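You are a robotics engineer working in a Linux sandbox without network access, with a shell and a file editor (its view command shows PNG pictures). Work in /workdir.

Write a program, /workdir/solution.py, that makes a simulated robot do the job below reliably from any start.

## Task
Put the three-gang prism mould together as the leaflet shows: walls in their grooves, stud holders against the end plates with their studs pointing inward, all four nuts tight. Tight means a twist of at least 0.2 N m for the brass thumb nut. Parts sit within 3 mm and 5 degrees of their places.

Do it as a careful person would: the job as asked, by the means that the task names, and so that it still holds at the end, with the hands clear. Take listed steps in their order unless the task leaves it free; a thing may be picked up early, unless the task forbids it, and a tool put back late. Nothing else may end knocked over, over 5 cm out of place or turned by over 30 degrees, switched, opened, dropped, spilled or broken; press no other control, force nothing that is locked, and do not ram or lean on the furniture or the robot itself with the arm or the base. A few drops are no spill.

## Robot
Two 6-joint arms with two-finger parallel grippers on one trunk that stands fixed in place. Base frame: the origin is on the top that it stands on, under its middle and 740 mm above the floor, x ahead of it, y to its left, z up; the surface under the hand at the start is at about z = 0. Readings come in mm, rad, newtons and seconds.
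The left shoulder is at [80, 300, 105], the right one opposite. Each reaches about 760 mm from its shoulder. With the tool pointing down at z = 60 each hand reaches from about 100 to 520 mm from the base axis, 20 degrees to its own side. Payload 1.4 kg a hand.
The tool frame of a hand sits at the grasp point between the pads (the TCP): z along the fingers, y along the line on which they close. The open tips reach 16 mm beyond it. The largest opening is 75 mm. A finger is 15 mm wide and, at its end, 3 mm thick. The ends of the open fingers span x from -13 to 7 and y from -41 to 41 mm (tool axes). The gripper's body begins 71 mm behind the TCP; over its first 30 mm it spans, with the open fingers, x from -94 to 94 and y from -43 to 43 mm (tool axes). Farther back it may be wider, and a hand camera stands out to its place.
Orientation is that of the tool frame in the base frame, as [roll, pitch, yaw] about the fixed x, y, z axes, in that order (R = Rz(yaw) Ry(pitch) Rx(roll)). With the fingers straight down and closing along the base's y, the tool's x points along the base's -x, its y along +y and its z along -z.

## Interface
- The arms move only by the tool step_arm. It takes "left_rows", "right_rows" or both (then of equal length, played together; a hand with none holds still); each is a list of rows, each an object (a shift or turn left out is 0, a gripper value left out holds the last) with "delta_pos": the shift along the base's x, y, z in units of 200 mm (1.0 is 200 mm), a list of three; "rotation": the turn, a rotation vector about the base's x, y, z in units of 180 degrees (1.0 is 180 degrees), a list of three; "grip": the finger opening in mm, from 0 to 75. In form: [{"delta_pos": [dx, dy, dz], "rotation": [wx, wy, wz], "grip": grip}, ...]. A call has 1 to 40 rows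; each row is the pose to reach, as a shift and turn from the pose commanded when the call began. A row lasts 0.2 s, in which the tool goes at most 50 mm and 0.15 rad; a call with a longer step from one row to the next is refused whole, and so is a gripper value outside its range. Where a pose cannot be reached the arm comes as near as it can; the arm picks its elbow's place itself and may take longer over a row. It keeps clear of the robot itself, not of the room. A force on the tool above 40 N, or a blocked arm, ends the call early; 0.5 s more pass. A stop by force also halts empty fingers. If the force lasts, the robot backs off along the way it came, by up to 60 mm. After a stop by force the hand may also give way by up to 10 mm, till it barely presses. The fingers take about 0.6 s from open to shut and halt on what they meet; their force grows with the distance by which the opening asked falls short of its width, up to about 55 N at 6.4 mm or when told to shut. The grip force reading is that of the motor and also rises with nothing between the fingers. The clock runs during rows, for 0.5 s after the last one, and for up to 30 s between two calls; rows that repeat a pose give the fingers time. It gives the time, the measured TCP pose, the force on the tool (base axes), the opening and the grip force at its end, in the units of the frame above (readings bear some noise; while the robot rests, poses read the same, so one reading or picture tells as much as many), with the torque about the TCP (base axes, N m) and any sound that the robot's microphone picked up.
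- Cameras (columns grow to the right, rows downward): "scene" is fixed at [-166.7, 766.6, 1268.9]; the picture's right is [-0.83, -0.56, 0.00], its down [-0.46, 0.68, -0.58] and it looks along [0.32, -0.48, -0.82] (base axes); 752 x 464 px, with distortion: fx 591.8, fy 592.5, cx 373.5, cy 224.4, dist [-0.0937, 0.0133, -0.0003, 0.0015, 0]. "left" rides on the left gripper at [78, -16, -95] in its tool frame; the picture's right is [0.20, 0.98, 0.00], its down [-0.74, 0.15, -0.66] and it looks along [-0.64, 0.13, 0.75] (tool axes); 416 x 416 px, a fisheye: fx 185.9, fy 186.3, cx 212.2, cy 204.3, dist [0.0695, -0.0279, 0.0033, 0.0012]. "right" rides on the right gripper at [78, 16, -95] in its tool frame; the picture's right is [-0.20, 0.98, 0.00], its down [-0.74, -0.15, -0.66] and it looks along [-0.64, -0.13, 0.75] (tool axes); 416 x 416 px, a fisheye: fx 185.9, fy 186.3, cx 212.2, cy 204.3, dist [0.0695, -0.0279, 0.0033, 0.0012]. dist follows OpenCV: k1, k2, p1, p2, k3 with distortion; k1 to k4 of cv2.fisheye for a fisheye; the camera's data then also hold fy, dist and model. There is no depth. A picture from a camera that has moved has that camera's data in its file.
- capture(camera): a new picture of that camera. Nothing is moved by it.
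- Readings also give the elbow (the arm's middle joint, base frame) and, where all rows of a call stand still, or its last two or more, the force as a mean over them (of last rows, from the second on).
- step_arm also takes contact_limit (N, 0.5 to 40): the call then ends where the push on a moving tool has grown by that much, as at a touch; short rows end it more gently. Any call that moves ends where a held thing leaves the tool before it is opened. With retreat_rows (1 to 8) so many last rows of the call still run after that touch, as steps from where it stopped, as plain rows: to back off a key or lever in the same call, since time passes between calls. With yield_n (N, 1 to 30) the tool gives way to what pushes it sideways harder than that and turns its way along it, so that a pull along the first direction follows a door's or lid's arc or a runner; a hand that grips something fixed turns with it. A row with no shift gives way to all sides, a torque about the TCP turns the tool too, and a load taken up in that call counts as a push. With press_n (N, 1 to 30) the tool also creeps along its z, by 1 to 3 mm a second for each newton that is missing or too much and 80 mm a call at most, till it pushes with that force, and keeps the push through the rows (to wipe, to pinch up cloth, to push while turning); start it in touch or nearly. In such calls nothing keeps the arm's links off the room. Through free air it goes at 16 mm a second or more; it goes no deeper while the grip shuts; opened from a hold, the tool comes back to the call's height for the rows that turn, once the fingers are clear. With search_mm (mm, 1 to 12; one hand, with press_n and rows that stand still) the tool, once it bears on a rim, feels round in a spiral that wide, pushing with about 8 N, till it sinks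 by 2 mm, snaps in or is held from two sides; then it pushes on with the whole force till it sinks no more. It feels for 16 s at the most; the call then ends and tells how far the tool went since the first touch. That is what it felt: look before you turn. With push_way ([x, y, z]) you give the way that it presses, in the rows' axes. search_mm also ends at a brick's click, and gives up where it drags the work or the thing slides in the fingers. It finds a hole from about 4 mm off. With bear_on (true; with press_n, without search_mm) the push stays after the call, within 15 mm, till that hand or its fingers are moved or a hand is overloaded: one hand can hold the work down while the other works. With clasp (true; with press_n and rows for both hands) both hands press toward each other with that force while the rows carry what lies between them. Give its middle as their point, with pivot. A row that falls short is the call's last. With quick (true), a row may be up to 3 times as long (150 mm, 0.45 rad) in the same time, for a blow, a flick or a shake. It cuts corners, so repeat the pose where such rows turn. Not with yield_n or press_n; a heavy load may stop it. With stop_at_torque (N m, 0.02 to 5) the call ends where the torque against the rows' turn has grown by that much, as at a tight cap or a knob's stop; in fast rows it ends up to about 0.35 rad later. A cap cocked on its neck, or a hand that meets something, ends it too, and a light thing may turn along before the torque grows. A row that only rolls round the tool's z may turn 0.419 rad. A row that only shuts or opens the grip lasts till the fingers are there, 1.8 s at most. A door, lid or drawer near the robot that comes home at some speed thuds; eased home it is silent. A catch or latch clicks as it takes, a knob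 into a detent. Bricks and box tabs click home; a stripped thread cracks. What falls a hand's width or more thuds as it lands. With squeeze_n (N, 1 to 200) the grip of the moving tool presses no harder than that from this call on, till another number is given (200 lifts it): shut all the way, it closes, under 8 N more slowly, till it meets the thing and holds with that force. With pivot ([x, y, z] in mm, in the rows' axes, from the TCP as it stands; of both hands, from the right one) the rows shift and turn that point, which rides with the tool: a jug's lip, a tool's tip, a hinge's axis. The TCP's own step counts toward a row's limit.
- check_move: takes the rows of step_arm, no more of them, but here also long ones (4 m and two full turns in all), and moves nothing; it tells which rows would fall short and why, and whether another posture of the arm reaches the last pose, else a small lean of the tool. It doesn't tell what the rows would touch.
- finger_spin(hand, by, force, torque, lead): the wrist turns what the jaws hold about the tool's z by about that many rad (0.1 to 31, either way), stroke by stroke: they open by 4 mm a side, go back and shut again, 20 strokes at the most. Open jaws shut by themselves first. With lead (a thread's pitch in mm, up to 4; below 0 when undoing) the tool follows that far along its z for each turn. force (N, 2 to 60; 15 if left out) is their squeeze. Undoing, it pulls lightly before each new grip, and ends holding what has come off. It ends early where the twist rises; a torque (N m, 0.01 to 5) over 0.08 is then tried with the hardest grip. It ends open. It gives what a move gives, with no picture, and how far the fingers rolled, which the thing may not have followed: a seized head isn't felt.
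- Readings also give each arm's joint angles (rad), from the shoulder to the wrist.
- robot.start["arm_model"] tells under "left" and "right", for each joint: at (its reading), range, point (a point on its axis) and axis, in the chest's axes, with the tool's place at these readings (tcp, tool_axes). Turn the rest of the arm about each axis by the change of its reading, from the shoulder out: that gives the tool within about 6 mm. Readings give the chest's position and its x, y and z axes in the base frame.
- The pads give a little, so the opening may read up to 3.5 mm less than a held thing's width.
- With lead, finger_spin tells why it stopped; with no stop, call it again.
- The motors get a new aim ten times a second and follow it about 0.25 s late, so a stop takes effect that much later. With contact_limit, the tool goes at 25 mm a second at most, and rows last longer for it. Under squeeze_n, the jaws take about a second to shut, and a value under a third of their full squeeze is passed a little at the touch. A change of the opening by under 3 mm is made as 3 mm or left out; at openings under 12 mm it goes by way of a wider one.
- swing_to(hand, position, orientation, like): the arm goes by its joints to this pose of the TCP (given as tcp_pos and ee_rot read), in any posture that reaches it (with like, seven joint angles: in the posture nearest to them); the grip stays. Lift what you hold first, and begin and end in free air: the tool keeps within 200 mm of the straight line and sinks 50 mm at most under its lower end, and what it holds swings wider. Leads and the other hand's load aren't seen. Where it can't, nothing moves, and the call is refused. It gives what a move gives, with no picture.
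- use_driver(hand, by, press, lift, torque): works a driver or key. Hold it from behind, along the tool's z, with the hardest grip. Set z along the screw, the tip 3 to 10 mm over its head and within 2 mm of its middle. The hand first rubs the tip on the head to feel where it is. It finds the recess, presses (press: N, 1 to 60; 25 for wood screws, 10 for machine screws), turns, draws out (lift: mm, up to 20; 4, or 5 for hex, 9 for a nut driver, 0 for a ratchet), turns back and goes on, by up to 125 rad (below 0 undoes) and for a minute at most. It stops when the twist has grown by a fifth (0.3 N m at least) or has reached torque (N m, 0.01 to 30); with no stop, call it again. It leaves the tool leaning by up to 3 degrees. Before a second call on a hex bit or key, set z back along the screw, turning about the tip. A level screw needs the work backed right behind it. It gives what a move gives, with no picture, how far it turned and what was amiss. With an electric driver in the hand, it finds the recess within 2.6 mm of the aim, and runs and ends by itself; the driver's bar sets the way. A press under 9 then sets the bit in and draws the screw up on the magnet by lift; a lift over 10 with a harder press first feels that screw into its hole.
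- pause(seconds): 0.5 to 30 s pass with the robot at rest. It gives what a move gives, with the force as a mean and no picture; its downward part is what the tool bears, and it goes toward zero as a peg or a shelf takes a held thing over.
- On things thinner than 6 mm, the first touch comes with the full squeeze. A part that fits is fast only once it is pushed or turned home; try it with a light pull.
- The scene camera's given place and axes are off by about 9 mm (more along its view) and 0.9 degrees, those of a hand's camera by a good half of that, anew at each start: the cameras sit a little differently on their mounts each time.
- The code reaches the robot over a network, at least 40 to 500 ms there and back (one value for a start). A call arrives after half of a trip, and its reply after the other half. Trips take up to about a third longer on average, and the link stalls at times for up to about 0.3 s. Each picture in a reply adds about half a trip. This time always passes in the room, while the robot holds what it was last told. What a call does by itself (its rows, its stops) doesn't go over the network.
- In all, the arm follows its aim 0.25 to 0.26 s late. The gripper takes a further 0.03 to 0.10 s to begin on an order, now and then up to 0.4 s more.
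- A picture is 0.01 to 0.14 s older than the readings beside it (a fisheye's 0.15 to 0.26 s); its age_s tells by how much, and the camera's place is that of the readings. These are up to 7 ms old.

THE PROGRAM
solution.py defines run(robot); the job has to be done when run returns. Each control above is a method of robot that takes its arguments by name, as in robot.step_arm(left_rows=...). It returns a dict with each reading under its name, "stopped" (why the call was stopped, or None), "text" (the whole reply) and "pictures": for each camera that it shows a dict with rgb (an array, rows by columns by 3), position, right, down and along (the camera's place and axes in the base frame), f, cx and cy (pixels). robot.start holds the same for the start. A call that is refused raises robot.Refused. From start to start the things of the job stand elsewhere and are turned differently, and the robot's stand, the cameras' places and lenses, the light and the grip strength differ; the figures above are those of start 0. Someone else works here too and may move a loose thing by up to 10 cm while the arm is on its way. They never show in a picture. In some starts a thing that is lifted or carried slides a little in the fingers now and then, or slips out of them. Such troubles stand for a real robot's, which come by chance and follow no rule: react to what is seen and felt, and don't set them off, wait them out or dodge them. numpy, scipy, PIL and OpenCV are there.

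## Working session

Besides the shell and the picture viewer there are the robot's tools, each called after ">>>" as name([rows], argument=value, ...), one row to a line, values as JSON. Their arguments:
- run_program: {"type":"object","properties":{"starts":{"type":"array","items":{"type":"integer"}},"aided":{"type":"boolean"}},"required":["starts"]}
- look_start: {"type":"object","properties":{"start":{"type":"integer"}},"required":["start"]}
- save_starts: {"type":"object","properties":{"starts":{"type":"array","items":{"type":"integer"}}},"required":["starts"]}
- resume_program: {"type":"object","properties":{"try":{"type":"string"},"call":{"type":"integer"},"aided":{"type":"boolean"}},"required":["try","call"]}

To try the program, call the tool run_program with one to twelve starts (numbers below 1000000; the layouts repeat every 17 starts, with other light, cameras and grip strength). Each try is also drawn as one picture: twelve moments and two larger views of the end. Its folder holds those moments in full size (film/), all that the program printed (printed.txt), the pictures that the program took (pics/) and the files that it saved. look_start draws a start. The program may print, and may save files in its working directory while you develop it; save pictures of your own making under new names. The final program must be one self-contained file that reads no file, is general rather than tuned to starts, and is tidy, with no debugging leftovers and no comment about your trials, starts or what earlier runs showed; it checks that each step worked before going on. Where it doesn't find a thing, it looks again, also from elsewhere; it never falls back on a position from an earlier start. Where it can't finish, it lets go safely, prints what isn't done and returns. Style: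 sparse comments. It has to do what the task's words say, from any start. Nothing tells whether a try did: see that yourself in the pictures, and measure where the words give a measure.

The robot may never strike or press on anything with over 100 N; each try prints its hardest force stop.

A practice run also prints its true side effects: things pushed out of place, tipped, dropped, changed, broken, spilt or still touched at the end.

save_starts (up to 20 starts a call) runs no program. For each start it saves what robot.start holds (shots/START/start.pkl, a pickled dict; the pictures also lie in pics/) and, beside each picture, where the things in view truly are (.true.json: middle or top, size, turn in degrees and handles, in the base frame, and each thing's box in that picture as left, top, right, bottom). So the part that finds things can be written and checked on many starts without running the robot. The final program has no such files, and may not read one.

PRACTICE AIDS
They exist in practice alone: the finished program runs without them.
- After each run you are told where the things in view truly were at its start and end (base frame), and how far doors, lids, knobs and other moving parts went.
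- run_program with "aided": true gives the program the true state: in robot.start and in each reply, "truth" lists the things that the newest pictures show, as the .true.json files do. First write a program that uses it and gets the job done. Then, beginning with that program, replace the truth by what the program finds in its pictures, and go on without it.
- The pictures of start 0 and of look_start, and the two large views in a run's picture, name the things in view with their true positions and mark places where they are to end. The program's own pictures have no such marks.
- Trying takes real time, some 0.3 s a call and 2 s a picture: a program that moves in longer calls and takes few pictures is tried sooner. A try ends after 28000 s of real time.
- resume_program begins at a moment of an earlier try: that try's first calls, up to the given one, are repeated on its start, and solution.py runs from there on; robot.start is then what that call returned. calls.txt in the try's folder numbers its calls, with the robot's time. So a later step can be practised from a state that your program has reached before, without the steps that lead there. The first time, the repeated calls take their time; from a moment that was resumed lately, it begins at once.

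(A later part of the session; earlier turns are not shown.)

```bash
cd /workdir; cat src/h_job.py
```

```text
# ---------------------------------------------------------------- the job

# Torques at the hand (N m); both leave a margin over the nuts' 0.2 N m for the friction of the joints.
TIGHT, FIRM = 0.45, 0.35
LOOSE_HOLDER = frame((0, 13.5, 0))


class Stuck(Exception):
    """The job cannot go on."""


class Job(Handler):
    def place(self, arm, goal, grasp):
        """Puts the held part into its seat, given in the base plate's frame."""
        part = arm.part
        if part.kind == "nut":
            self.start_thread(arm, goal)
            return
        base, d = self.insert(arm, goal)
        if part.kind == "holder":
            base = self.stand(arm, goal, base, d)
            self.pinch(arm, part, goal @ inv(LOOSE_HOLDER), grasp, base)
        else:
            self.let_go(arm, self.base.pose @ goal, goal)
        self.inspect(arm, part, base)

    def inspect(self, arm, part, base):
        """Checks by a look that a part that has been let go lies in its seat."""
        view = self.look(arm)
        base = self.sight_mould(arm, view, base, without=part)
        T, others = base @ part.seat, [(p.shape, base @ inv(self.base.pose) @ p.pose) for p in self.mould() if p is not part]
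        fit = Fit([view], [(part.shape, T)], prior(1, 0.5), apply(T, middle_of(part.kind)), others)
        show("inspect", view, fit)  # dbg
        log("INSPECT", part.kind, fit.nudge[:3], fit.nudge[3:] / DEG, fit.support, fit.seen)  # dbg
        if fit.seen > 20 and fit.support < 0.3 or np.linalg.norm(fit.nudge[:3]) > 5:
            self.lose(part)
            raise Trouble("the %s does not lie in its seat" % KINDS[part.kind].name)

    def stand(self, arm, goal, base, d):
        """Lets go of a holder in its bay, far enough from the end plate for the finger between them to touch neither."""
        for _ in range(2):
            if abs(d[0]) < 2.5:
                break
            self.reach(arm, base @ shifted(goal, Z * (d[2] + 1)) @ inv(arm.held), tries=2)
            base, d = self.offset(arm, goal, base, 0.5)
        log("STAND", d[:3], d[3:] / DEG, d[:3] @ goal[:3, 1])  # dbg
        self.let_go(arm, self.base.pose @ goal, spare=10 + np.clip(d[:3] @ goal[:3, 1], -3, 2), clear=20)
        return base

    def pinch(self, arm, holder, seat, grasp, base):
        """Draws a holder that stands in its bay against the end plate, by gripping both."""
        tool = seat @ frame((0, -2, -2.5)) @ grasp
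        for _ in range(2):
            self.reach(arm, shifted(base @ tool, 42 * Z), tries=1)
            arm.grip(56)
            base = self.sight_mould(arm, self.look(arm), base)
            self.reach(arm, base @ tool, within=1.5)
            arm.grip(0)
            log("PINCH", arm.width)  # dbg
            snug = 20 < arm.width < 22.8
            arm.grip(arm.width + 14 if snug else 56)
            self.lift(arm, 42)
            if snug:
                holder.pose, holder.seat = self.base.pose @ seat, seat
                return
        self.lose(holder)
        raise Trouble("a stud holder does not sit against its end plate")

    # ------------------------------------------------------------ nuts

    def arc(self, arm, nut, tool, axis, span):
        """Commands that screw the tool clockwise about an upright axis, as far as there is room, and the lead that friction asks for."""
        turns = np.linspace(0, span, int(span / 0.36) + 2)
        tools = np.array([shifted(turned(tool, axis, -Z * turn), -Z * turn / (2 * np.pi)) for turn in turns])
        path, room = arm.solve(tools)
        free = (room > 0.06) & (room_for(hand_balls(arm.name, 26), tools, self.obstacles(nut, *self.mould())) > 0)
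        path = path[:max(2, np.argmin(np.r_[free[1:], False]) + 1)]
        return path, 0.8 * FRICTION * np.sign(np.gradient(path, axis=0))

    def start_thread(self, arm, seat):
        """Sets the held nut on its stud and turns it until a light pull shows that the thread has caught."""
        nut, depth = arm.part, KINDS["nut"].depth
        for attempt in range(4):
            base, d = self.line_up(arm, seat, depth)
            self.wiggle(arm, 2.5, 2)
            base, d = self.offset(arm, seat, base)
            log("RESULT nut", attempt, d[:3], d[3:] / DEG)  # dbg
            if np.linalg.norm(d[:2]) < 3 and d[2] < depth + 1 + attempt:
                path, lead = self.arc(arm, nut, shifted(arm.pose(), -1.3 * Z), apply(arm.pose() @ arm.held, middle_of("nut")), 3.1)
                arm.play(np.vstack([path + lead, path[-1]]), quick=True)
                low, rest = arm.pose()[2, 3], arm.aim
                up = arm.solve(shifted(arm.pose(), 6 * Z))[0]
                arm.play([up + FRICTION * np.sign(up - arm.q)] * 2)
                log("PULL", arm.pose()[2, 3] - low, arm.force, len(path))  # dbg
                if arm.pose()[2, 3] - low < 3:
                    arm.play([rest] * 2)
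                    self.let_go(arm, self.base.pose @ seat, seat, 16)
                    return
            self.lift(arm, 18, 50)
        raise Trouble("a thumb nut does not catch its thread")

    def nut_height(self, arm, nut, base):
        """The base plate as the arm sees it, and how far a nut on its stud is over the clamp bar."""
        view = self.look(arm)
        base = self.sight_mould(arm, view, base, without=nut)
        T = shifted(base @ nut.seat, 3 * Z)
        fit = Fit([view], [(nut.shape, T)], prior((0.3, 0.3, 3), 0), T[:3, 3], seek=4)
        show("nut", view, fit)  # dbg
        log("nut height", fit.nudge[:3] + (0, 0, 3), fit.support, fit.seen)  # dbg
        if fit.support < 0.45:
            self.lose(nut)
            raise Trouble("a thumb nut is not on its stud")
        return base, fit.nudge[2] + 3

    def twist(self, arm, axis):
        """The torque (N m) that the hand meets about an upright axis."""
        return arm.reply[arm.name + "_torque"][2] + np.cross(arm.pose()[:3, 3] - axis, arm.force)[2] / 1000

    def snug(self, arm, axis):
        """Turns a nut in small steps with a hard grip; True if it takes the wanted torque."""
        arm.grip(0)
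        tool, aim, angle, twists = arm.pose(), arm.aim - arm.q, 0.0, [0.0]
        while angle < 0.5 and twists[-1] < TIGHT:
            angle += 0.04 + 0.06 * ramp(twists[-1], 0.35, 0.1)
            arm.play([arm.solve(turned(tool, axis, -Z * angle))[0] + aim] * 2)
            twists.append(self.twist(arm, axis))
        log("SNUG", angle, np.array(twists), gap(tool, arm.pose())[5], arm.force, arm.width, arm.reply[arm.name + "_grasp_force"])  # dbg
        return max(twists) > FIRM and sorted(twists)[-2] > 0.7 * FIRM

    def tighten(self, nut, down=False):
        """Runs a nut down stroke by stroke, unless it is down, and makes it tight."""
        K = KINDS["nut"]
        spans, starts = self.strokes(nut, nut.pose)
        a, g = np.unravel_index(np.argmax(spans - K.costs + self.setbacks * self.rng.random(spans.shape) * (spans > 1)), spans.shape)
        arm, span, tool = self.arms[a], spans[a, g], inv(self.base.pose) @ starts[a, g] @ K.grasps[g]
        log("TIGHTEN", arm.name, span, K.grasps[g][:3, 2])  # dbg
        if span < 0.5:
            raise Trouble("a thumb nut is out of reach")
        arm.grip(44, 20)
        self.travel(arm, arm.solve(shifted(self.base.pose @ tool, 36 * Z))[0])
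        base, height = self.nut_height(arm, nut, None)
        for stroke in range(int(60 / span) + 4):
            if stroke % 5 == 0 or down:
                self.reach(arm, shifted(base @ tool, Z * max(height, 0)), tries=2)
                base, height = self.nut_height(arm, nut, base)
            axis, start = (base @ nut.seat)[:3, 3], shifted(base @ tool, Z * max(height, 0))
            if down and height < 2.5:
                self.reach(arm, start, tries=2)
                nut.tight = self.snug(arm, axis)
                arm.grip(44, 20)
                if nut.tight:
                    self.lift(arm, 36)
                    return
                self.reach(arm, start, 200, tries=1)
            path, lead = self.arc(arm, nut, start, axis, span)
            arm.play(arm.aim, 0)
            if not 22 < arm.width < 27:
                raise Trouble("the fingers missed a thumb nut")
            down = not arm.play(np.vstack([(path + lead)[1:], (path + lead)[-1]]), quick=True, stop_at_torque=0.15)
            log("STROKE", stroke, down, height, self.twist(arm, axis), arm.force, arm.width, len(path))  # dbg
            done = np.argmin(np.abs(path - arm.q).sum(1))
            arm.play(np.vstack([arm.aim, arm.aim, (path - lead)[done::-1]]), 44, quick=True)
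            height -= span / (2 * np.pi) * done / (len(path) - 1)
        raise Trouble("a thumb nut does not get tight")

    # ------------------------------------------------------------ the order of work, and what is done about troubles

    def occupant(self, kind, seat):
        return next((p for p in self.parts if p.kind == kind and p.seat is not None and
                     np.linalg.norm(apply(p.seat, middle_of(kind)) - apply(seat, middle_of(kind))) < 5), None)

    def filled(self, kind, seat):
        part = self.occupant(kind, seat)
        return part is not None and (part.tight or kind != "nut")

    def advance(self, kind, seat, down=False):
        """Makes one move towards filling a seat."""
        if self.occupant(kind, seat):
            self.tighten(self.occupant(kind, seat), down)
            return
        seat = seat @ LOOSE_HOLDER if kind == "holder" else seat
        move = self.plan(kind, seat)
        for _ in range(2):
            if not move:
                self.parts = [p for p in self.parts if p.kind not in KINDS or p.seat is not None]
                self.survey([])
                move = self.plan(kind, seat)
        if not move:
            raise Stuck("there is no %s in sight that can be brought to its place" % KINDS[kind].name)
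        part, arm, g, goal, final = move
        goal = inv(self.base.pose) @ goal if final else goal
        self.pick(arm, part, KINDS[kind].grasps[g], KINDS[kind].widths[g])
        if arm.part and final:
            self.place(arm, goal, KINDS[kind].grasps[g])
        elif arm.part:
            self.set_down(arm, goal)
        elif self.hints:
            self.search()

    def clear_hands(self):
        """Lifts the hands out of wherever they are, and stands down what they hold."""
        for arm in self.arms:
            if arm.part and arm.width < 3:
                arm.part.pose = arm.pose() @ arm.held
                self.lose(arm.part)
                arm.take(None, None)
            if not arm.part and arm.opening < arm.width - 3:
                arm.grip(arm.width + 10)
            if not arm.parked:
                low = apply(arm.pose(), self.balls(arm)[:, :3])[:, 2].min()
                self.lift(arm, max((85 if self.floor(arm.pose()[None, :2, 3])[0] >= PLATE else 55) - low, 5), 50)
            if arm.part:
                rest = ON_BACK if arm.part.kind == "holder" and abs(arm.held[2, 1]) > 0.85 else np.eye(4)
                grasp = inv(arm.held)
                under = max(2 - room_for(hand_balls(arm.name, arm.width + 10), (rest @ grasp)[None], [])[0], 0)
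                spot = self.best_spot(arm.part, rest, [(0, arm, shifted(grasp, under * rest[2, :3]), arm.width + 10)])[1]
                if spot is None:
                    raise Trouble("there is no place to put the %s down" % KINDS[arm.part.kind].name)
                self.set_down(arm, spot)

    def persist(self, step, done, tries):
        """Repeats a step until it is done, getting clear after each trouble."""
        trouble, self.setbacks = Trouble("a step does not come to an end"), 0
        for _ in range(tries):
            if done():
                return
            try:
                if self.upset and self.top:
                    self.clear_hands()
                    if self.hints:
                        self.search()
                self.upset = False
                step()
            except Trouble as caught:
                trouble, self.upset, self.setbacks = caught, True, self.setbacks + 1
                log("TROUBLE", caught)  # dbg
            checkpoint(self) if self.top else 0  # dbg
        if not done():
            raise Stuck(trouble)

    def prepare(self):
        self.fold_up()
        self.get_bearings()
        self.survey(self.views[:])

    def assemble(self):
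        for kind in KINDS:
            for seat in seats(kind):
                self.persist(lambda: self.advance(kind, seat), lambda: self.filled(kind, seat), 16)
        # Drawing down one end of a bar may ease the nut at its other end.
        for seat in seats("nut")[::2]:
            self.occupant("nut", seat).tight = False
            self.persist(lambda: self.advance("nut", seat, True), lambda: self.filled("nut", seat), 6)

    def withdraw(self):
        """Leaves both hands empty and clear of the work."""
        for _ in range(3):
            try:
                if self.top:
                    self.clear_hands()
                for arm in sorted(self.arms, key=lambda arm: arm.parked):
                    self.park(arm)
                return
            except Trouble:
                continue
        for arm in self.arms:
            if arm.part:
                for _ in range(2):
                    arm.press([arm.aim] * 30, 3)
                self.let_go(arm, arm.pose() @ arm.held)

    def work(self):
        try:
            self.persist(self.prepare, lambda: self.top and not self.unseen, 3)
            self.assemble()
        except Stuck as reason:
            print("The mould is not finished: %s." % reason)
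            for kind in KINDS:
                count = sum(not self.filled(kind, seat) for seat in seats(kind))
                if count:
                    print("Not in place%s: %d x %s" % (" and tight" * (kind == "nut"), count, KINDS[kind].name))
        else:
            print("The mould is put together and its four nuts are tight.")
        try:
            self.withdraw()
        except Trouble as trouble:
            print("The hands are not clear: %s." % trouble)


def run(robot):
    Job(robot).work()
```

```bash
cd /workdir; cat src/fa_survey.py src/cc_hunt.py
```

```text
# ---------------------------------------------------------------- finding the parts

class Survey(Bench):
    def put_leaflet(self, pose):
        """Notes the leaflet, and the partition that stands behind it."""
        self.leaflet = Part("leaflet", pose)
        self.parts = [p for p in self.parts if p.kind != "leaflet"] + [self.leaflet]
        self.fixtures[1:] = [(PARTITION, flat_pose(pose[0, 3], pose[1, 3], 0, yaw_of(pose)))]

    def fold_up(self):
        """Draws both arms in and finds where their cameras sit."""
        for arm in self.arms:
            self.route(arm, np.r_[arm.q[0], arm.home[1:]])
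            found = self.find_mount(arm)
            for pan in (0.5, -0.4, 1):
                if not found:
                    self.route(arm, arm.home * (pan, 1, 1, 1, 1, 1))
                    found = self.find_mount(arm)
            self.park(arm)
            if not found:
                raise Trouble("the %s hand's camera does not make out its fingers" % arm.name)

    def overview(self):
        """Notes the leaflet from the scene camera's pictures, and gives the likely poses of the base plate."""
        found = dict(leaflet=[], base=[])
        for pan in (1, -0.7, 0.2):
            for arm in self.arms:
                self.route(arm, arm.home * (pan, 1, 1, 1, 1, 1))
            view = self.look()
            for kind, entries in found.items():
                for _, T in Hunt(view, kind, lambda _: 0, self.rng).run(view.open, count=5000)[:5]:
                    fit = Fit([view], [(SHAPES[kind], T)], prior((12, 12, 4), (1, 1, 3)), T[:3, 3])
                    entries.append((fit.merit * min(fit.seen / 60, 1), fit.moved(T)))
                entries.sort(key=lambda entry: -entry[0])
                log(kind, [(round(s, 2), *T[:2, 3].round()) for s, T in entries[:4]])  # dbg
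            show("first", view, parts=[(SHAPES[k], e[0][1]) for k, e in found.items()])  # dbg
            if all(entries and entries[0][0] > 0.45 for entries in found.values()):
                break
        for arm in self.arms:
            self.park(arm)
        if not found["leaflet"]:
            raise Trouble("the leaflet is not to be seen")
        self.put_leaflet(found["leaflet"][0][1])
        ahead = apply(self.fixtures[1][1], (0, -215, 0))
        return [T for _, T in found["base"] if np.linalg.norm(T[:3, 3] - ahead) < 200][:2]

    def find_base(self, guesses):
        """Finds the base plate before the leaflet with a hand's camera, while that is not yet calibrated."""
        for attempt in range(6):
            target = guesses[0][:3, 3] if guesses and attempt < 4 else apply(self.fixtures[1][1], (0, -215, 0))
            arm = sorted(self.arms, key=lambda arm: -arm.side * target[1])[attempt % 2]
            postures, tools = self.viewpoints(arm, target, (270, 350), 1500)
            shown = self.in_view(arm, tools, target + 170 * axis_turns(Z, np.arange(24) * np.pi / 12) @ X).mean(1)
            aside = np.linalg.norm(((tools @ arm.mount)[:, :3, 3] - target)[:, :2], axis=1)
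            if self.visit(arm, postures[np.argsort(aside / 500 - shown)]) is None:
                continue
            view, tool = self.look(arm), arm.pose()[:3, 3]
            near = view.open - blot(view, view.open.copy(), target[None], 110)
            tries = [(T, prior(10, 2.5)) for _, T in Hunt(view, "base", lambda _: -20, self.rng).run(near, 1, (25, 0.04, 0.04))[:3]]
            tries += [(T, joined(about(prior(8, 2.5), tool, T[:3, 3]), prior((14, 14, 0), (0, 0, 2)))) for T in guesses]
            fits = [(Fit([view], [(SHAPES["base"], T)], spread, T[:3, 3], seek=5), T) for T, spread in tries]
            fit, T = max(fits, key=lambda entry: entry[0].merit * min(entry[0].seen, 100), default=(None, None))
            log("base", [(round(f.support, 2), round(f.seen), *f.moved(T)[:3, 3].round()) for f, T in fits])  # dbg
            show("first", view, fit)  # dbg
            if fit and fit.support > 0.75 and fit.seen > 60:
                T = fit.moved(T) @ frame(turn=Z * np.pi * (T[1, 0] < 0))
                self.base = Part("base", flat_pose(T[0, 3], T[1, 3], 0, yaw_of(T)))
                self.parts.append(self.base)
                self.note_base(arm, view, T, prior(3, 0.7) ** 2)
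                return
        raise Trouble("the base plate is not to be seen")

    def get_bearings(self):
        """Finds the leaflet and the base plate, and calibrates both arms on the plate."""
        self.parts, self.sightings, self.views = [], [], []
        guesses = self.overview()
        self.unseen = [slab(50), (SHAPES["leaflet"].boxes + [[(-25, 0, 0), (25, 25, 25)]], self.leaflet.pose)]
        self.find_base(guesses)
        for arm in sorted(self.arms, key=lambda arm: arm.parked):
            self.calibrate(arm)
        offsets = [(self.base.pose - T)[:3, 3] * (1, 1, 0) for T in guesses if np.linalg.norm((self.base.pose - T)[:2, 3]) < 60]
        T = shifted(self.leaflet.pose, offsets[0] if offsets else 0)
        fit = Fit(self.best_views("leaflet", T, self.views), [(SHAPES["leaflet"], T)], prior((10, 10, 2), (1, 0.5, 2)), T[:3, 3], self.scenery(self.leaflet))
        log("leaflet", T[:3, 3], fit.nudge, fit.support, fit.seen)  # dbg
        self.put_leaflet(fit.moved(T) if fit.support > 0.5 else T)

    # ------------------------------------------------------------ where to look

    def find_edges(self, views):
        """Notes the bench top's frame and how far it reaches to the sides and the front, from where the views show its colour."""
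        grid = np.array([(x, y, 0.0) for x in range(-840, 841, 12) for y in range(-560, 441, 12)])
        middle = self.fixtures[1][1] @ frame((0, -300, 0))
        votes, weights = np.full(len(grid), 0.001), np.full(len(grid), 0.005)
        for view in views:
            P = apply(inv(view.pose) @ middle, grid)
            uv = view.project(P)
            weight = view.shows(uv, view.open) * (P[:, 2] > 0) * (300 / np.linalg.norm(P, axis=1)) ** 4
            votes += weight * (1 - 2 * np.maximum(sample(view.colour("steel"), uv), sample(view.colour("blue"), uv)))
            weights += weight
        options = []
        for yaw in np.arange(-12, 13) * DEG:
            x, y, _ = (grid @ rot(Z * yaw)).T
            sums = [np.bincount((out[band] / 12).astype(int), (votes / weights)[band]).cumsum() for out, band in (
                (-x, (x < 0) & (abs(y) < 320)), (x, (x > 0) & (abs(y) < 320)), (-y, (y < 0) & (abs(x) < 480)))]
            options.append((sum(s.max() for s in sums), yaw, [12 * s.argmax() + 12 for s in sums]))
        _, yaw, (left, right, front) = max(options)
        self.top = middle @ frame(turn=Z * yaw), np.array([(-max(left, 450), -max(front, 300)), (max(right, 450), 370)])
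        log("bench", yaw / DEG, left, right, front)  # dbg

    def on_bench(self, points, margin=0):
        local, (low, high) = apply(inv(self.top[0]), points)[..., :2], self.top[1]
        return ((local > low + margin) & (local < high - margin)).all(-1)

    def table(self):
        """Points over the bench top that nothing fixed covers."""
        points = np.array([(x, y, 20.0) for x in range(-140, 900, 40) for y in range(-760, 761, 40)])
        points = points[self.on_bench(points, 20)]
        return points[clearance(points[:, None], np.zeros(1), self.fixtures + [(self.leaflet.shape.boxes, self.leaflet.pose)], False) > 15]

    def covered(self, view, eyes, points, mask):
        """How well a camera like the view's, at each of these poses, shows each point within a mask."""
        P = (points - eyes[:, None, :3, 3]) @ eyes[:, :3, :3]
        distance = np.linalg.norm(P, axis=-1)
        steep = (eyes[:, None, 2, 3] - points[:, 2]) / distance
        return (view.shows(view.project(P), mask) * ramp(distance, 520, 340) * ramp(steep, 0.45, 0.7)
                * ramp(P[..., 2] / distance, 0.42, 0.68))

    def shown(self, view, points, *skip):
        return self.covered(view, view.pose[None], points, view.open)[0] * ~hidden(points, view, self.scenery(*skip))

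    def best_views(self, kind, T, views, count=3):
        points = apply(T, corners_of(kind))
        worth = [self.shown(v, points, self.leaflet).mean() / np.linalg.norm(v.pose[:3, 3] - T[:3, 3]) for v in views]
        return [views[i] for i in np.argsort(worth)[::-1][:count] if worth[i] >= 0.3 * max(worth)]

    def explore(self, points, views, least):
        """Adds the picture that does most to show each of these points twice with its surroundings, if one is worth taking."""
        inner = lambda mask: cv2.erode(mask, cv2.getStructuringElement(cv2.MORPH_ELLIPSE, (31, 31)))
        shown = [self.covered(view, view.pose[None], points, inner(view.open))[0] for view in views]
        wanted = np.clip(1 - 0.65 * sum(shown, np.zeros(len(points))), 0, 1)
        options = []
        for arm in [arm for arm in self.arms if arm.part] or self.arms:
            mine = wanted * (np.linalg.norm(points - arm.chain.point[0], axis=1) < 850)
            for target in points[self.rng.choice(len(points), 10, p=mine / mine.sum())] if mine.sum() > 0.1 else []:
                postures, tools = self.viewpoints(arm, target, (230, 430), 80)
                if len(postures):
                    gain = np.minimum(0.65 * self.covered(arm.view, tools @ arm.mount, points, inner(arm.view.clear)), wanted).sum(1)
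                    gain *= (0.75 if arm.parked else 1) / (1 + 0.1 * np.abs(postures - arm.q).max(1))
                    options.append((gain.max(), arm, postures[gain.argmax()]))
        for gain, arm, posture in sorted(options, key=lambda entry: -entry[0])[:5]:
            if gain > least and self.visit(arm, [posture]) is not None:
                views.append(self.look(arm))
                log("explore", gain, wanted.sum())  # dbg
                show("survey", views[-1])  # dbg
                return True
        return False

    # ------------------------------------------------------------ what the pictures show

    def floor(self, places):
        """The height of what lies under these places: the table, the rack or the mould."""
        height = np.zeros(len(places))
        for part in self.mould() + [p for p in self.parts if p.kind == "rack"]:
            size = part.shape.boxes[0, 1]
            inside = (np.abs(apply(inv(part.pose), np.c_[places, height])[:, :2]) < size[:2]).all(1)
            height[inside] = np.maximum(height[inside], part.pose[2, 3] + size[2])
        return height

    def fresh(self, view, kind, loose):
        """The pixels that show the bench, less those that known things of this kind's colour take up."""
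        h, w = view.mask.shape
        eye, grid = view.pose[:3, 3], np.stack(np.meshgrid(np.arange(2, w, 4), np.arange(2, h, 4)), -1)
        rays = view.rays(grid.reshape(-1, 2)) @ view.pose[:3, :3].T
        ground = eye + rays * (-eye[2] / np.minimum(rays[:, 2:], -0.01))
        free = self.on_bench(ground, -20) & (rays[:, 2] < -0.3)
        known = [p for p in self.parts if p is self.leaflet or COLOURS[p.kind] == COLOURS[kind] and not (loose and p is self.base)]
        for boxes, T in self.fixtures[:1] + [(p.shape.boxes, p.pose) for p in known]:
            free[free] = ~blocked(apply(inv(T), ground[free]), apply(inv(T), eye), boxes + [[-4] * 3, [4] * 3])
        return view.open * cv2.resize(free.reshape(grid.shape[:2]).astype(np.uint8), (w, h), interpolation=cv2.INTER_NEAREST)

    def rested(self, kind, T):
        """The pose near this one in which the part rests on what is under it."""
        middle, R = apply(T, middle_of(kind)), T[:3, :3]
        ups = [R @ rot(-X * rest * DEG) @ up for rest in RESTS[kind] for up in (Z, -Z)] + [R @ X, -R @ X] * (kind in ("holder", "nut"))
        up = max(ups, key=lambda up: up[2])
        if up[2] > np.cos(6 * DEG):
            R = rot(unit(np.cross(up, Z)) * np.arccos(min(up[2], 1))) @ R
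        points = (part_balls(kind, 0)[:, :3] - middle_of(kind)) @ R.T
        floors = np.zeros(len(points)) if kind == "rack" else self.floor(middle[:2] + points[:, :2])
        heights = np.r_[np.unique(floors) - points[:, 2].min(), (floors - points[:, 2]).max()]
        middle[2] = heights[np.argmin(np.abs(heights - middle[2]))]
        return frame(middle, R) @ frame(-middle_of(kind))

    def weigh(self, kind, T, views, others, lean=1.0):
        """How well the views bear out a part near this pose, how much of it they show, and its pose."""
        shape, centre = SHAPES[kind], apply(T, middle_of(kind))
        spread = prior((5, 5, 3.5), (lean, lean, max(lean, 250 / np.ptp(shape.boxes[..., 0]))))
        rows = []
        for view in views:
            fit = Fit([view], [(shape, T)], spread, centre, others, seek=2)
            pose = fit.moved(T)
            merit = fit.merit * ramp(share(view, COLOURS[kind], tinted(kind, pose), others), 0.1, 0.6)
            if kind == "holder":
                stud = apply(pose, np.linspace((0, 8, 19.5), (0, 16, 19.5), 6))
                merit *= ramp(share(view, "steel", stud, others + [(BARE_HOLDER, pose)], 0.3), -0.6, 0.4)
            if fit.seen > 10:
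                rows.append((merit, fit.seen, fit.nudge))
        if not rows:
            return 0.0, 0.0, T
        merit, seen, nudges = map(np.array, zip(*rows))
        nudge = np.average(nudges, 0, seen * np.maximum(merit, 0.01) ** 3)
        return merit @ seen / seen.sum(), seen.sum(), nudged(frame(centre), nudge) @ frame(-centre) @ T

    def overlaps(self, kind, T):
        things = [(p.shape.boxes, p.pose) for p in self.parts if p.kind not in ("rack", "base") or kind == "rack"]
        core = np.c_[middle_of(kind) + 0.6 * (part_balls(kind, 0)[:, :3] - middle_of(kind)), part_balls(kind, 0)[:, 3]]
        return room_for(core, T[None], things + self.fixtures[:1], False)[0] < -1

    def missing(self, *kinds):
        return sum(COUNTS[kind] - sum(p.kind == kind for p in self.parts) for kind in kinds or KINDS)

    def candidates(self, views, kinds, loose):
        """Unlike poses, the likeliest first, in which these views may show the missing parts."""
        pool, kept = [], []
        for view, kind in product(views, [kind for kind in kinds if self.missing(kind)]):
            hunt, fresh = Hunt(view, kind, (lambda _: 0) if kind == "rack" else self.floor, self.rng), self.fresh(view, kind, loose)
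            found = hunt.run(fresh, 3, (6, 0.1, 0.25), 5000) if loose else hunt.run(fresh)
            pool += [(score, kind, T) for score, T in found if score > 0.35]
        for _, kind, T in sorted(pool, key=lambda entry: -entry[0]):
            marks = np.r_[apply(T, middle_of(kind)), 30 * np.abs(T[:3, :2]).ravel()]
            if not any(k == kind and np.abs(marks - m).max() < 5 for k, m in kept):
                kept.append((kind, marks))
                if self.missing(kind) and not self.overlaps(kind, T):
                    yield kind, T

    def find_rack(self, views):
        results = [self.weigh(kind, T, self.best_views(kind, T, views), self.scenery())
                   for kind, T in islice(self.candidates(views, ["rack"], False), 8)]
        merit, _, T = max(results, key=lambda entry: entry[0], default=(0, 0, None))
        log("rack", sorted(round(r[0], 2) for r in results))  # dbg
        if merit > 0.3:
            self.parts.append(Part("rack", self.rested("rack", T)))

    def detect(self, views, loose=False, fresh=0):
        """Adds the missing parts that these views, or the last so many, show, the plainest first; loose ones may lie in any way."""
        doubtful = []
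        for kind, T in islice(self.candidates(views[-fresh:], KINDS, loose), 20 if fresh else 80):
            shown, lean = self.best_views(kind, T, views), 4.0 if loose or kind == "holder" else 1.0
            results = [self.weigh(k, pose, shown, self.scenery(), lean) + (k,) for k, pose in rivals(kind, T)]
            merit, seen, T, kind = max(results, key=lambda entry: entry[0])
            merit *= ramp(seen, 15, 25 if kind in ("nut", "holder") else 70)
            if merit > 0.7:
                self.admit(kind, T)
            elif merit > 0.55 and all(np.linalg.norm(T[:3, 3] - place) > 30 for place in self.ghosts):
                doubtful.append((min(merit, self.weigh(kind, self.rested(kind, T), shown, self.scenery(), lean)[0]), kind, T))
            log("weighed", kind, [round(r[0], 2) for r in results], seen, T[:3, 3].round(), round(yaw_of(T) / DEG), T[2, :3]) if merit > 0.55 else 0  # dbg
        for merit, kind, T in sorted(doubtful, key=lambda entry: -entry[0]):
            if merit > 0.55:
                self.admit(kind, T)

    def admit(self, kind, T):
        """Adds a part at the resting pose near this one, if it can be there."""
        pose = self.rested(kind, T)
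        middle = apply(pose, middle_of(kind))
        beside = room_for(part_balls(kind, 0), pose[None], [(self.leaflet.shape.boxes, self.leaflet.pose)], False)[0]
        on_plate = (np.abs(apply(inv(self.base.pose), middle)[:2]) < (145, 120)).all()
        expected = COLOURS[kind] != "steel" or not on_plate or any(np.linalg.norm(hint - middle) < 150 for hint in self.hints)
        if expected and self.missing(kind) and not self.overlaps(kind, pose) and self.on_bench(middle, 12) and beside > 3 and abs(pose[2, 3] - T[2, 3]) < 12:
            self.parts.append(Part(kind, pose))
            log("found", kind, pose[:3, 3].round())  # dbg

    def survey(self, views):
        """Looks all over the bench for the rack and the parts."""
        self.unseen = [slab(50)]
        for _ in range(20):
            self.find_edges(self.views + views)
            if not self.explore(self.table(), views, 3.5):
                break
        if self.missing("rack"):
            self.find_rack(views)
        self.detect(views)
        self.detect(views, True)
        self.search()

    def search(self):
        """Looks for missing parts, first where they were last known to be."""
        table = self.table()
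        areas = [table[np.linalg.norm((table - hint)[:, :2], axis=1) < radius] for radius in (90, 180) for hint in self.hints]
        self.unseen, taken = [slab(80)], []
        for points in areas + [table]:
            views = []
            while self.missing() and len(points) and len(views) < 20 and self.explore(points, views, 0.006 * len(points) + 0.7):
                taken.append(views[-1])
                if self.missing("rack") and self.missing("holder"):
                    self.find_rack(taken)
                self.detect(taken, fresh=1)
                self.detect(taken, True, fresh=1)
        self.unseen, self.hints = [], []

    def lose(self, part):
        log("LOST", part.kind, part.pose[:3, 3])  # dbg
        self.parts.remove(part)
        self.hints.append(part.pose[:3, 3])
        if not part.handled:
            self.ghosts.append(part.pose[:3, 3])

    def review(self, view, place, target=None):
        """Brings the loose things round a place up to date from a view; False if one is gone or is not as it was taken to be."""
        same = True
        loose = [p for p in self.parts if p.kind in COUNTS and p.seat is None and all(p is not arm.part for arm in self.arms)]
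        for part in sorted(loose, key=lambda p: (p is target, p.kind != "rack")):
            away = clearance(place[None, None], np.zeros(1) + 150, [(part.shape.boxes, part.pose)], False)[0] + 150
            shown = self.shown(view, apply(part.pose, corners_of(part.kind) * (0.9, 0.9, 1)), part).mean()
            if part is not target and (away > 160 or shown < 0.35):
                continue
            lean = 4.0 if part.kind == "holder" else 1.0 if abs(part.pose[2, 2]) > 0.999 else 3.0
            looks = [(k, T) for k, T in rivals(part.kind, part.pose) if k == part.kind][:2 if part is target else 1]
            results = [self.weigh(k, T, [view], self.scenery(part), lean) for k, T in looks]
            flipped = len(results) > 1 and results[1][0] > results[0][0] + 0.06
            merit, seen, T = results[int(flipped)]
            log("review", part.kind, part is target, shown, [round(r[0], 2) for r in results], seen, gap(part.pose, T)[:3])  # dbg
            if merit > (0.35 if part.kind == "rack" else 0.45) and (away < 100 or part is target):
                part.pose, same = self.rested(part.kind, T), same and not flipped
            elif part is target or merit < 0.15 and shown > 0.6 and part.kind != "rack":
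                self.lose(part)
                same = False
        return same


# ---------------------------------------------------------------- looking for parts all over a picture

COLOURS = dict(base="steel", end="steel", wall="steel", holder="brass", nut="brass", bar="blue", rack="wood", leaflet="white")
COUNTS = dict(rack=1, end=2, wall=4, holder=6, bar=2, nut=4)
# Turns about its x (degrees) in which a part can lie on a flat top, the usual one first.
RESTS = dict(base=(0,), rack=(0,), leaflet=(60,), end=(0, 90, -90), wall=(0, 90), bar=(0, 90), holder=(0, 90, -48), nut=(0, 90))


def middle_of(kind):
    return np.array((0, 0, SHAPES[kind].boxes[0, 1, 2] / 2))


def corners_of(kind):
    return np.array([c for box in SHAPES[kind].boxes for c in product(*box.T)])


def tinted(kind, T):
    """For a batch of poses, points that show the part's own colour: steel mirrors the table on all but its upper face."""
    shape, middle = SHAPES[kind], middle_of(kind)
    points = 0.65 * (shape.samples[np.linspace(0, len(shape.samples) - 1, 24).astype(int), 0] - middle)
    if kind in ("end", "wall"):
        up = T[..., None, 2, :3]
        points = np.where(np.abs(up) == np.abs(up).max(-1, keepdims=True), np.sign(up) * (90, 5, HEIGHT / 2), points * (1.3, 0.5, 1))
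    return apply(T, middle + points)


def rivals(kind, T):
    """The kinds and poses that look much like this one."""
    centre = frame(middle_of(kind))
    flips = [T, T @ centre @ frame(turn=Z * np.pi) @ inv(centre)]
    if kind in ("end", "wall"):
        return [("wall", T)] + [("end", flip) for flip in flips]
    return [(kind, flip) for flip in flips[:2 if kind == "holder" and abs(T[2, 1]) < 0.4 else 1]]


def hidden(points, view, things):
    """Which points these things hide from the view."""
    return np.any([blocked(apply(inv(T), points), apply(inv(T), view.pose[:3, 3]), shape.boxes) for shape, T in things]
                  + [np.zeros(len(points), bool)], 0)


def share(view, material, points, covers, unseen=1.0):
    """How far those of the points that are in sight show this material."""
    points = points[view.sees(points) & ~hidden(points, view, covers)]
    return sample(view.colour(material), view.pixels(points)).mean() if len(points) > 1 else unseen


def blot(view, mask, centres, radii):
    """Clears from the mask what these balls cover."""
    P = apply(inv(view.pose), centres)
    distance = np.linalg.norm(P, axis=1)
    for uv, radius, far, ahead in zip(view.project(P), np.broadcast_to(radii, len(P)), distance, P[:, 2] > 0):
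        if ahead and far > 1.3 * radius:
            cv2.circle(mask, tuple(int(c) for c in uv), int(1.05 * view.focal[0] * np.arcsin(radius / far) + 1), 0, -1)
    return mask


class Hunt:
    """Searches one view for the poses of one kind of part. A state is x, y, lift, yaw, pitch and roll of the part's middle."""

    def __init__(self, view, kind, floor, rng):
        self.view, self.kind, self.floor, self.rng = view, kind, floor, rng
        shape, self.middle = SHAPES[kind], middle_of(kind)
        picks = np.searchsorted(np.cumsum(shape.weights), (np.arange(90) + 0.5) / 90 * shape.weights.sum())
        self.samples = shape.samples[picks].astype(np.float32)
        self.corners = shape.samples[:, 0][ConvexHull(shape.samples[:, 0]).vertices] - self.middle
        self.corners = np.vstack([self.corners] + [rod[1] - self.middle for rod in shape.rods])
        self.size = np.linalg.norm(self.corners, axis=1).max()
        self.colour = view.colour(COLOURS[kind])

    def poses(self, states):
        x, y, lift, yaw, pitch, roll = states.T
        T = np.tile(np.eye(4), (len(states), 1, 1))
        T[:, :3, :3] = axis_turns(Z, yaw) @ axis_turns(Y, pitch) @ axis_turns(X, roll)
        z = self.floor(states[:, :2]) + np.abs(lift) - (T[:, 2, :3] @ self.corners.T).min(1)
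        T[:, :3, 3] = np.c_[x, y, z] - T[:, :3, :3] @ self.middle
        return T

    def score(self, states, blur):
        view = self.view
        T = self.poses(states)
        M = (inv(view.pose) @ T).astype(np.float32)
        P = apply(M, self.samples[:, 0])
        tangent, face, other = [self.samples[:, i] @ np.swapaxes(M[:, :3, :3], 1, 2) for i in (1, 2, 3)]
        sight, uv = -unit(P), view.project(P)
        along = view.project(P + tangent) - uv
        weight = np.clip(np.maximum(np.sum(face * sight, -1), np.sum(other * sight, -1)) / 0.3, 0, 1)
        weight *= np.minimum(np.linalg.norm(along, axis=-1) * np.linalg.norm(P, axis=-1) / view.focal[0], 1) * np.where(face @ view.pose[2, :3] < -0.5, 0.4, 1)
        seen = view.shows(uv, view.open)
        edges = np.sum(weight * seen * view.match(blur, uv, unit(along)[..., ::-1] * (1, -1)), 1) / (np.sum(weight * (0.4 + 0.6 * seen), 1) + 1)
        uv = view.pixels(tinted(self.kind, T))
        seen = view.shows(uv, view.open)
        colour = np.sum(seen * sample(cv2.GaussianBlur(self.colour, (0, 0), blur / 2), uv), 1) / np.sum(0.4 + 0.6 * seen, 1)
        return (edges + 0.15) * (0.25 + colour)

    def seeds(self, count, fresh, rests, wobble):
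        """Random states under pixels of the part's colour."""
        view, rng = self.view, self.rng
        chance = self.colour * fresh
        chance = (chance / (cv2.blur(self.colour, (31, 31)) + 0.05) if self.size < 100 else chance).ravel().astype(float)
        if chance.sum() < 5:
            return np.zeros((0, 6))
        v, u = np.unravel_index(rng.choice(len(chance), count, p=chance / chance.sum()), fresh.shape)
        states = np.zeros((count, 6))
        states[:, 3] = rng.uniform(-np.pi, np.pi, count)
        states[:, [2, 4, 5]] = rng.normal(size=(count, 3)) * wobble
        states[:, 5] += rng.choice(RESTS[self.kind][:rests], count) * DEG
        rays, eye = view.rays(np.c_[u, v]) @ view.pose[:3, :3].T, view.pose[:3, 3]
        under = lambda z: (eye + rays * ((z - eye[2]) / np.minimum(rays[:, 2], -0.01))[:, None])[:, :2]
        states[:, :2] = under(20)
        height = tinted(self.kind, self.poses(states))[np.arange(count), rng.integers(0, 24, count), 2]
        states[:, :2] = under(height if self.size < 100 else apply(self.poses(states), self.middle)[:, 2])
        if self.kind == "leaflet":
            states[:, 3] = np.arctan2(states[:, 1], states[:, 0]) - np.pi / 2 + rng.normal(0, 0.3, count)
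        ahead, aside = (220, 330) if self.kind == "base" else (420, 400) if self.kind == "leaflet" else (600, 800)
        return states[(rays[:, 2] < -0.1) & (np.abs(states[:, 0] - 360) < ahead) & (np.abs(states[:, 1]) < aside)]

    def best(self, states, scores, count, apart):
        """The best states, no two of them alike."""
        order = np.argsort(-scores)[:12 * count]
        marks = apply(self.poses(states[order]), [self.middle, self.middle + self.size * X, self.middle + self.size * Z / 3])
        free, kept = np.ones(len(order), bool), []
        while free.any() and len(kept) < count:
            i = np.argmax(free)
            kept.append(order[i])
            free &= np.linalg.norm(marks - marks[i], axis=-1).max(1) > apart
        return states[kept], scores[kept]

    def run(self, fresh, rests=1, wobble=(0, 0, 0), count=2500):
        """Likely poses with their scores, in the first so many rests, give or take a wobble in lift, pitch and roll."""
        states = self.seeds(count, fresh, rests, wobble)
        if not len(states):
            return []
        pixel = np.median(np.linalg.norm(np.c_[states[:, :2], 0 * states[:, 0]] - self.view.pose[:3, 3], axis=1)) / self.view.focal[0]
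        blurs = [b for b in (8.0, 4.0) if b * pixel < self.size / 6] + [2.5, 2.5, 1.5, 1.5, 1.2]
        free = np.r_[1, 1, wobble[0] / 10, 1.5 / self.size, np.sign(wobble[1:]) / (self.size, np.ptp(self.corners[:, 1:], axis=0).max() / 2)]
        scores = self.score(states, blurs[0])
        for blur, keep in zip(blurs, np.geomspace(50, 14, len(blurs)).astype(int)):
            states, _ = self.best(states, scores, keep, 0.5 * self.size)
            steps = self.rng.normal(size=(len(states), 20, 6)) * free * blur * pixel * np.linspace(0, 1.3, 20)[:, None]
            slide = self.rng.normal(size=steps.shape[:2]) * np.linspace(0, 0.03 * blur * self.size, 20)
            steps[..., :2] += slide[..., None] * np.c_[np.cos(states[:, 3]), np.sin(states[:, 3])][:, None]
            tries = states[:, None] + steps
            scores = self.score(tries.reshape(-1, 6), blur).reshape(len(states), -1)
            states, scores = tries[np.arange(len(states)), scores.argmax(1)], scores.max(1)
        states, scores = self.best(states, scores, 12, 0.25 * self.size)
        return list(zip(scores, self.poses(states)))
```

```bash
cd /workdir; cat tmp/t3.py; echo ------; cat dev/phys.py; echo ------; cat dev/mock.py; echo ------; cat dev/res.sh dev/full.sh; echo -----; cat dev/truth.py; cat tmp/ed.py; ls dev runs | head -120; nproc; free -g
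```

```text
exec(open('/workdir/dev/phys.py').read())
FALLEN = frame((0, 4, 0), -48 * DEG * X) @ frame((0, -4, 0))
PTS = np.array([(x, y, z) for x in (-12, -6, 0, 6, 12) for y, z in ((0, 39.5), (0, 35), (0, 30), (0,25))], float)
def test(view, base, seat, others):
    out=[]
    poses=[base@seat, base@seat@FALLEN]
    for T,U in (poses,poses[::-1]):
        P=apply(T,PTS)
        fat=Shape(); fat.box((-22,-6.5,-2),(22,6.5,42)); fat.box((-5,0,14.5),(5,21,24.5))
        eye=view.pose[:3,3]; far=P+unit(P-eye)*60
        ok=view.sees(P)&view.shows(view.pixels(P),view.open)&~hidden(P,view,others)&~hidden(far,view,[(fat,U)])
        out+=[ok.sum(), sample(view.colour('brass'),view.pixels(P[ok])).mean() if ok.any() else np.nan]
    return out
run=sys.argv[1]
S=seats('holder')
for f in sorted(glob.glob(f'/workdir/runs/{run}/dbg/*_mould*.pkl')):
    D=pickle.load(open(f,'rb')); F=D['fits'][0]
    names=[n for n,T in F['parts']]
    if 'holder' not in names or '+' in f: continue
    piv=np.array(F['pivot']); M=nudged(frame(piv),F['nudge'])@frame(-piv)
    base=M@F['parts'][0][1]; v=unpack(D['view'])
    others=[(SHAPES[n],M@T) for n,T in F['parts'] if n!='holder']+[(SHAPES[n],T) for n,T in F['others']]
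    row=[]
    for s in S:
        if not any(n=='holder' and np.linalg.norm((inv(base)@M@T)[:2,3]-s[:2,3])<25 for n,T in F['parts']): row.append('    .      '); continue
        a,sa,b,sb=test(v,base,s,others)
        row.append('%s/%s%s'%('%4.2f'%sa if a>=4 else '  - ','%4.2f'%sb if b>=4 else '  - ','!' if b>=4 and sb>0.4 or a>=4 and sa<0.25 else ' ')+' ')
    print(os.path.basename(f)[:4],*row)
------
exec(open('/workdir/dev/pre.py').read())
exec(open('/workdir/dev/hooks.py').read())
import traceback
def guarded(b, f):
    try: f()
    except Exception:
        log('CRASH', traceback.format_exc()); print(traceback.format_exc()[-400:]); checkpoint(b, True)
    log('END cpu', time.process_time(), 'real', time.time() - DEV['t0'])
------
# a kinematic stand-in for the robot, to catch slips in the code before a real try
exec(open('/workdir/dev/phys.py').read())
class Mock:
    Refused = type('Refused', (Exception,), {})
    def __init__(s, job): s.job = job; s.n = 0; s.rows = 0; s.q = {a.name: a.q.copy() for a in job.arms}; s.cmd = {a.name: a.chain.forward(a.aim) for a in job.arms}; s.w = {a.name: a.opening for a in job.arms}; s.stop = lambda a, g: g; s.trace = []
    def reply(s):
        o = dict(stopped=None, text=''); s.n += 1
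        for a in s.job.arms:
            T = a.chain.forward(s.q[a.name]); q = np.zeros(7); q[a.chain.used] = s.q[a.name]
            o.update({a.name + k: v for k, v in {'_tcp_pos': T[:3, 3], '_ee_rot': Rotation.from_matrix(T[:3, :3]).as_euler('xyz'), '_joint angles': q, '_gripper_width': s.w[a.name], '_contact_force': np.zeros(3), '_torque': np.zeros(3), '_grasp_force': 0}.items()})
        return o
    def go(s, a, T):
        s.cmd[a.name] = T; q = a.chain.inverse(T)[0]; q = q + a.torques(q, own=False) / STIFFNESS; d = a.drag(q)
        s.q[a.name] = np.clip(s.q[a.name], q - d, q + d); s.trace.append((a.name, a.pose(s.q[a.name]), s.w[a.name]))
    def step_arm(s, **kw):
        for a in s.job.arms:
            T0 = s.cmd[a.name]
            for r in kw.get(a.name + '_rows', []):
                s.rows += 1; s.go(a, nudged(T0, np.r_[np.array(r['delta_pos']) * 200, np.array(r['rotation']) * np.pi]))
                if 'grip' in r: s.w[a.name] = s.stop(a, r['grip'])
            if 'press_n' in kw and a.name + '_rows' in kw: s.go(a, shifted(s.cmd[a.name], -Z * s.sink(a)))
        return s.reply()
    def swing_to(s, hand, position, orientation, like):
        s.go([a for a in s.job.arms if a.name == hand][0], frame(position, Rotation.from_euler('xyz', orientation).as_matrix())); return s.reply()
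def mocked(run, call):
    b = offline(Job, run, call); m = Mock(b); b.robot = m
    for a in b.arms: a.robot = m; a.note(m.reply())
    globals()['checkpoint'] = lambda *a: 0; globals()['show'] = lambda *a, **k: 0
    b.look = lambda arm=None: None; b.review = lambda *a: True; b.sight = lambda arm, part, *a: part.pose; b.sight_mould = lambda *a, **k: b.base.pose
    def held(arm, view): arm.part.pose = arm.pose() @ arm.held; return True
    b.sight_held = held; b.inspect = lambda *a: None
    def stop(a, g):
        if g > 0: return g
        p = a.pose()[:3, 3]; near = min((x for x in b.parts if x.kind in KINDS), key=lambda x: np.linalg.norm(apply(x.pose, middle_of(x.kind)) - p))
        return 21.6 if a.opening == 0 and m.w[a.name] == 56 else KINDS[near.kind].widths[0]
    m.stop = stop
    def sink(a):
        T = a.pose() @ a.held; return apply(T, corners_of(a.part.kind))[:, 2].min() - (b.floor(T[None, :2, 3])[0] + dict(bar=40, nut=57).get(a.part.kind, 0))
    m.sink = sink
    return b, m
------
#!/bin/bash
# res.sh run call [python statement]
cat > /workdir/solution.py <<EOF
exec(open('/workdir/dev/phys.py').read())
def run(robot):
    b = resume(Job, robot, '$1', $2)
    guarded(b, lambda: ${3:-b.assemble()})
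EOF
#!/bin/bash
cat > /workdir/solution.py <<EOF
exec(open('/workdir/dev/phys.py').read())
def run(robot):
    remember(robot); b = Job(Spy(robot))
    guarded(b, b.work)
EOF
-----
def layout_truth(s):
    th={}
    for c in ('scene','left','right'):
        j=json.load(open(f'/workdir/shots/{s%17}/pics/000_{c}.true.json'))
        for t in (j['things'] if isinstance(j,dict) else j): th[(t['name'],tuple(np.round(t['centre'])))]=t
    return truth_parts(th.values())
def truth_in(b,s):
    P=layout_truth(s); B=[T for k,T,t in P if k=='base'][0]
    if B[:3,0]@b.base.pose[:3,0]<0: B=B@frame(turn=Z*np.pi)
    M=b.base.pose@inv(B); return [(k,M@T,t) for k,T,t in P]
def last_ckpt(run): return max(int(os.path.basename(f)[:-4]) for f in glob.glob(f'/workdir/runs/{run}/ckpt/*.pkl'))
def open_run(run,cls=None,call=None): return offline(cls or Handler,run,call or last_ckpt(run)), int(run.split('start')[1])
def compare(b,s):
    P=truth_in(b,s); used=set(); out=[]
    for p in b.parts:
        if p.kind in('base','leaflet','rack'): continue
        c=apply(p.pose,middle_of(p.kind)); m=[(np.linalg.norm(apply(T,middle_of(k))[:2]-c[:2]),i) for i,(k,T,t) in enumerate(P) if k==p.kind]
        d,i=min(m,default=(99,0))
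        if d>25: out.append('%s?(%d,%d)'%(p.kind,c[0],c[1])); continue
        used.add(i); dy=wrap(yaw_of(p.pose)-yaw_of(P[i][1]),2*np.pi if p.kind in('end','holder') else np.pi)/DEG*(p.kind!='nut')
        out.append('%s %.0f/%.0f%s'%(p.kind[:2],d,dy,'' if p.pose[2,2]>.99 else ' tilt%s'%p.pose[2,:3].round(2)))
    print(' | '.join(out)); print('missing',{k:b.missing(k) for k in COUNTS if b.missing(k)},[(k,*T[:2,3].round(),t['centre'][2]) for i,(k,T,t) in enumerate(P) if i not in used and k!='base'])
def sub(path, old, new):
    path='/workdir/src/'+path if not path.startswith(('dev','/')) else path
    s=open(path).read()
    assert s.count(old)==1, (path, old, s.count(old))
    open(path,'w').write(s.replace(old,new))
def between(path, a, b, new):
    path='/workdir/src/'+path
    s=open(path).read(); i=s.index(a); j=s.index(b,i+1)
    open(path,'w').write(s[:i]+new+s[j:])
dev:
__pycache__
build.py
exp.py
full.sh
geo0.py
hooks.py
lg.sh
load.py
mock.py
phys.py
pre.py
raw.py
res.sh
sheet.py
truth.py
viz.py

runs:
002_start12
003_start0
004_start0
004_start2
004_start5
004_start8
005_start5
006_start0
006_start8
007_start0
008_start0
009_start0
010_start0
011_start0
012_start0
013_start0
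014_start0
015_start0
016_start0
017_start0
018_start0
019_start0
020_start0
021_start0
022_start0
023_start0
024_start0
025_start0
026_start18
026_start20
027_start18
027_start20
027_start30
028_start18
028_start20
028_start29
028_start31
029_start34
029_start36
030_start34
030_start36
031_start34
032_start37
032_start38
032_start39
032_start40
033_start41
033_start42
033_start43
033_start44
033_start45
033_start46
033_start47
033_start48
033_start49
2
               total        used        free      shared  buff/cache   available
Mem:               3           0           3           0           0           3
Swap:              0           0           0
```

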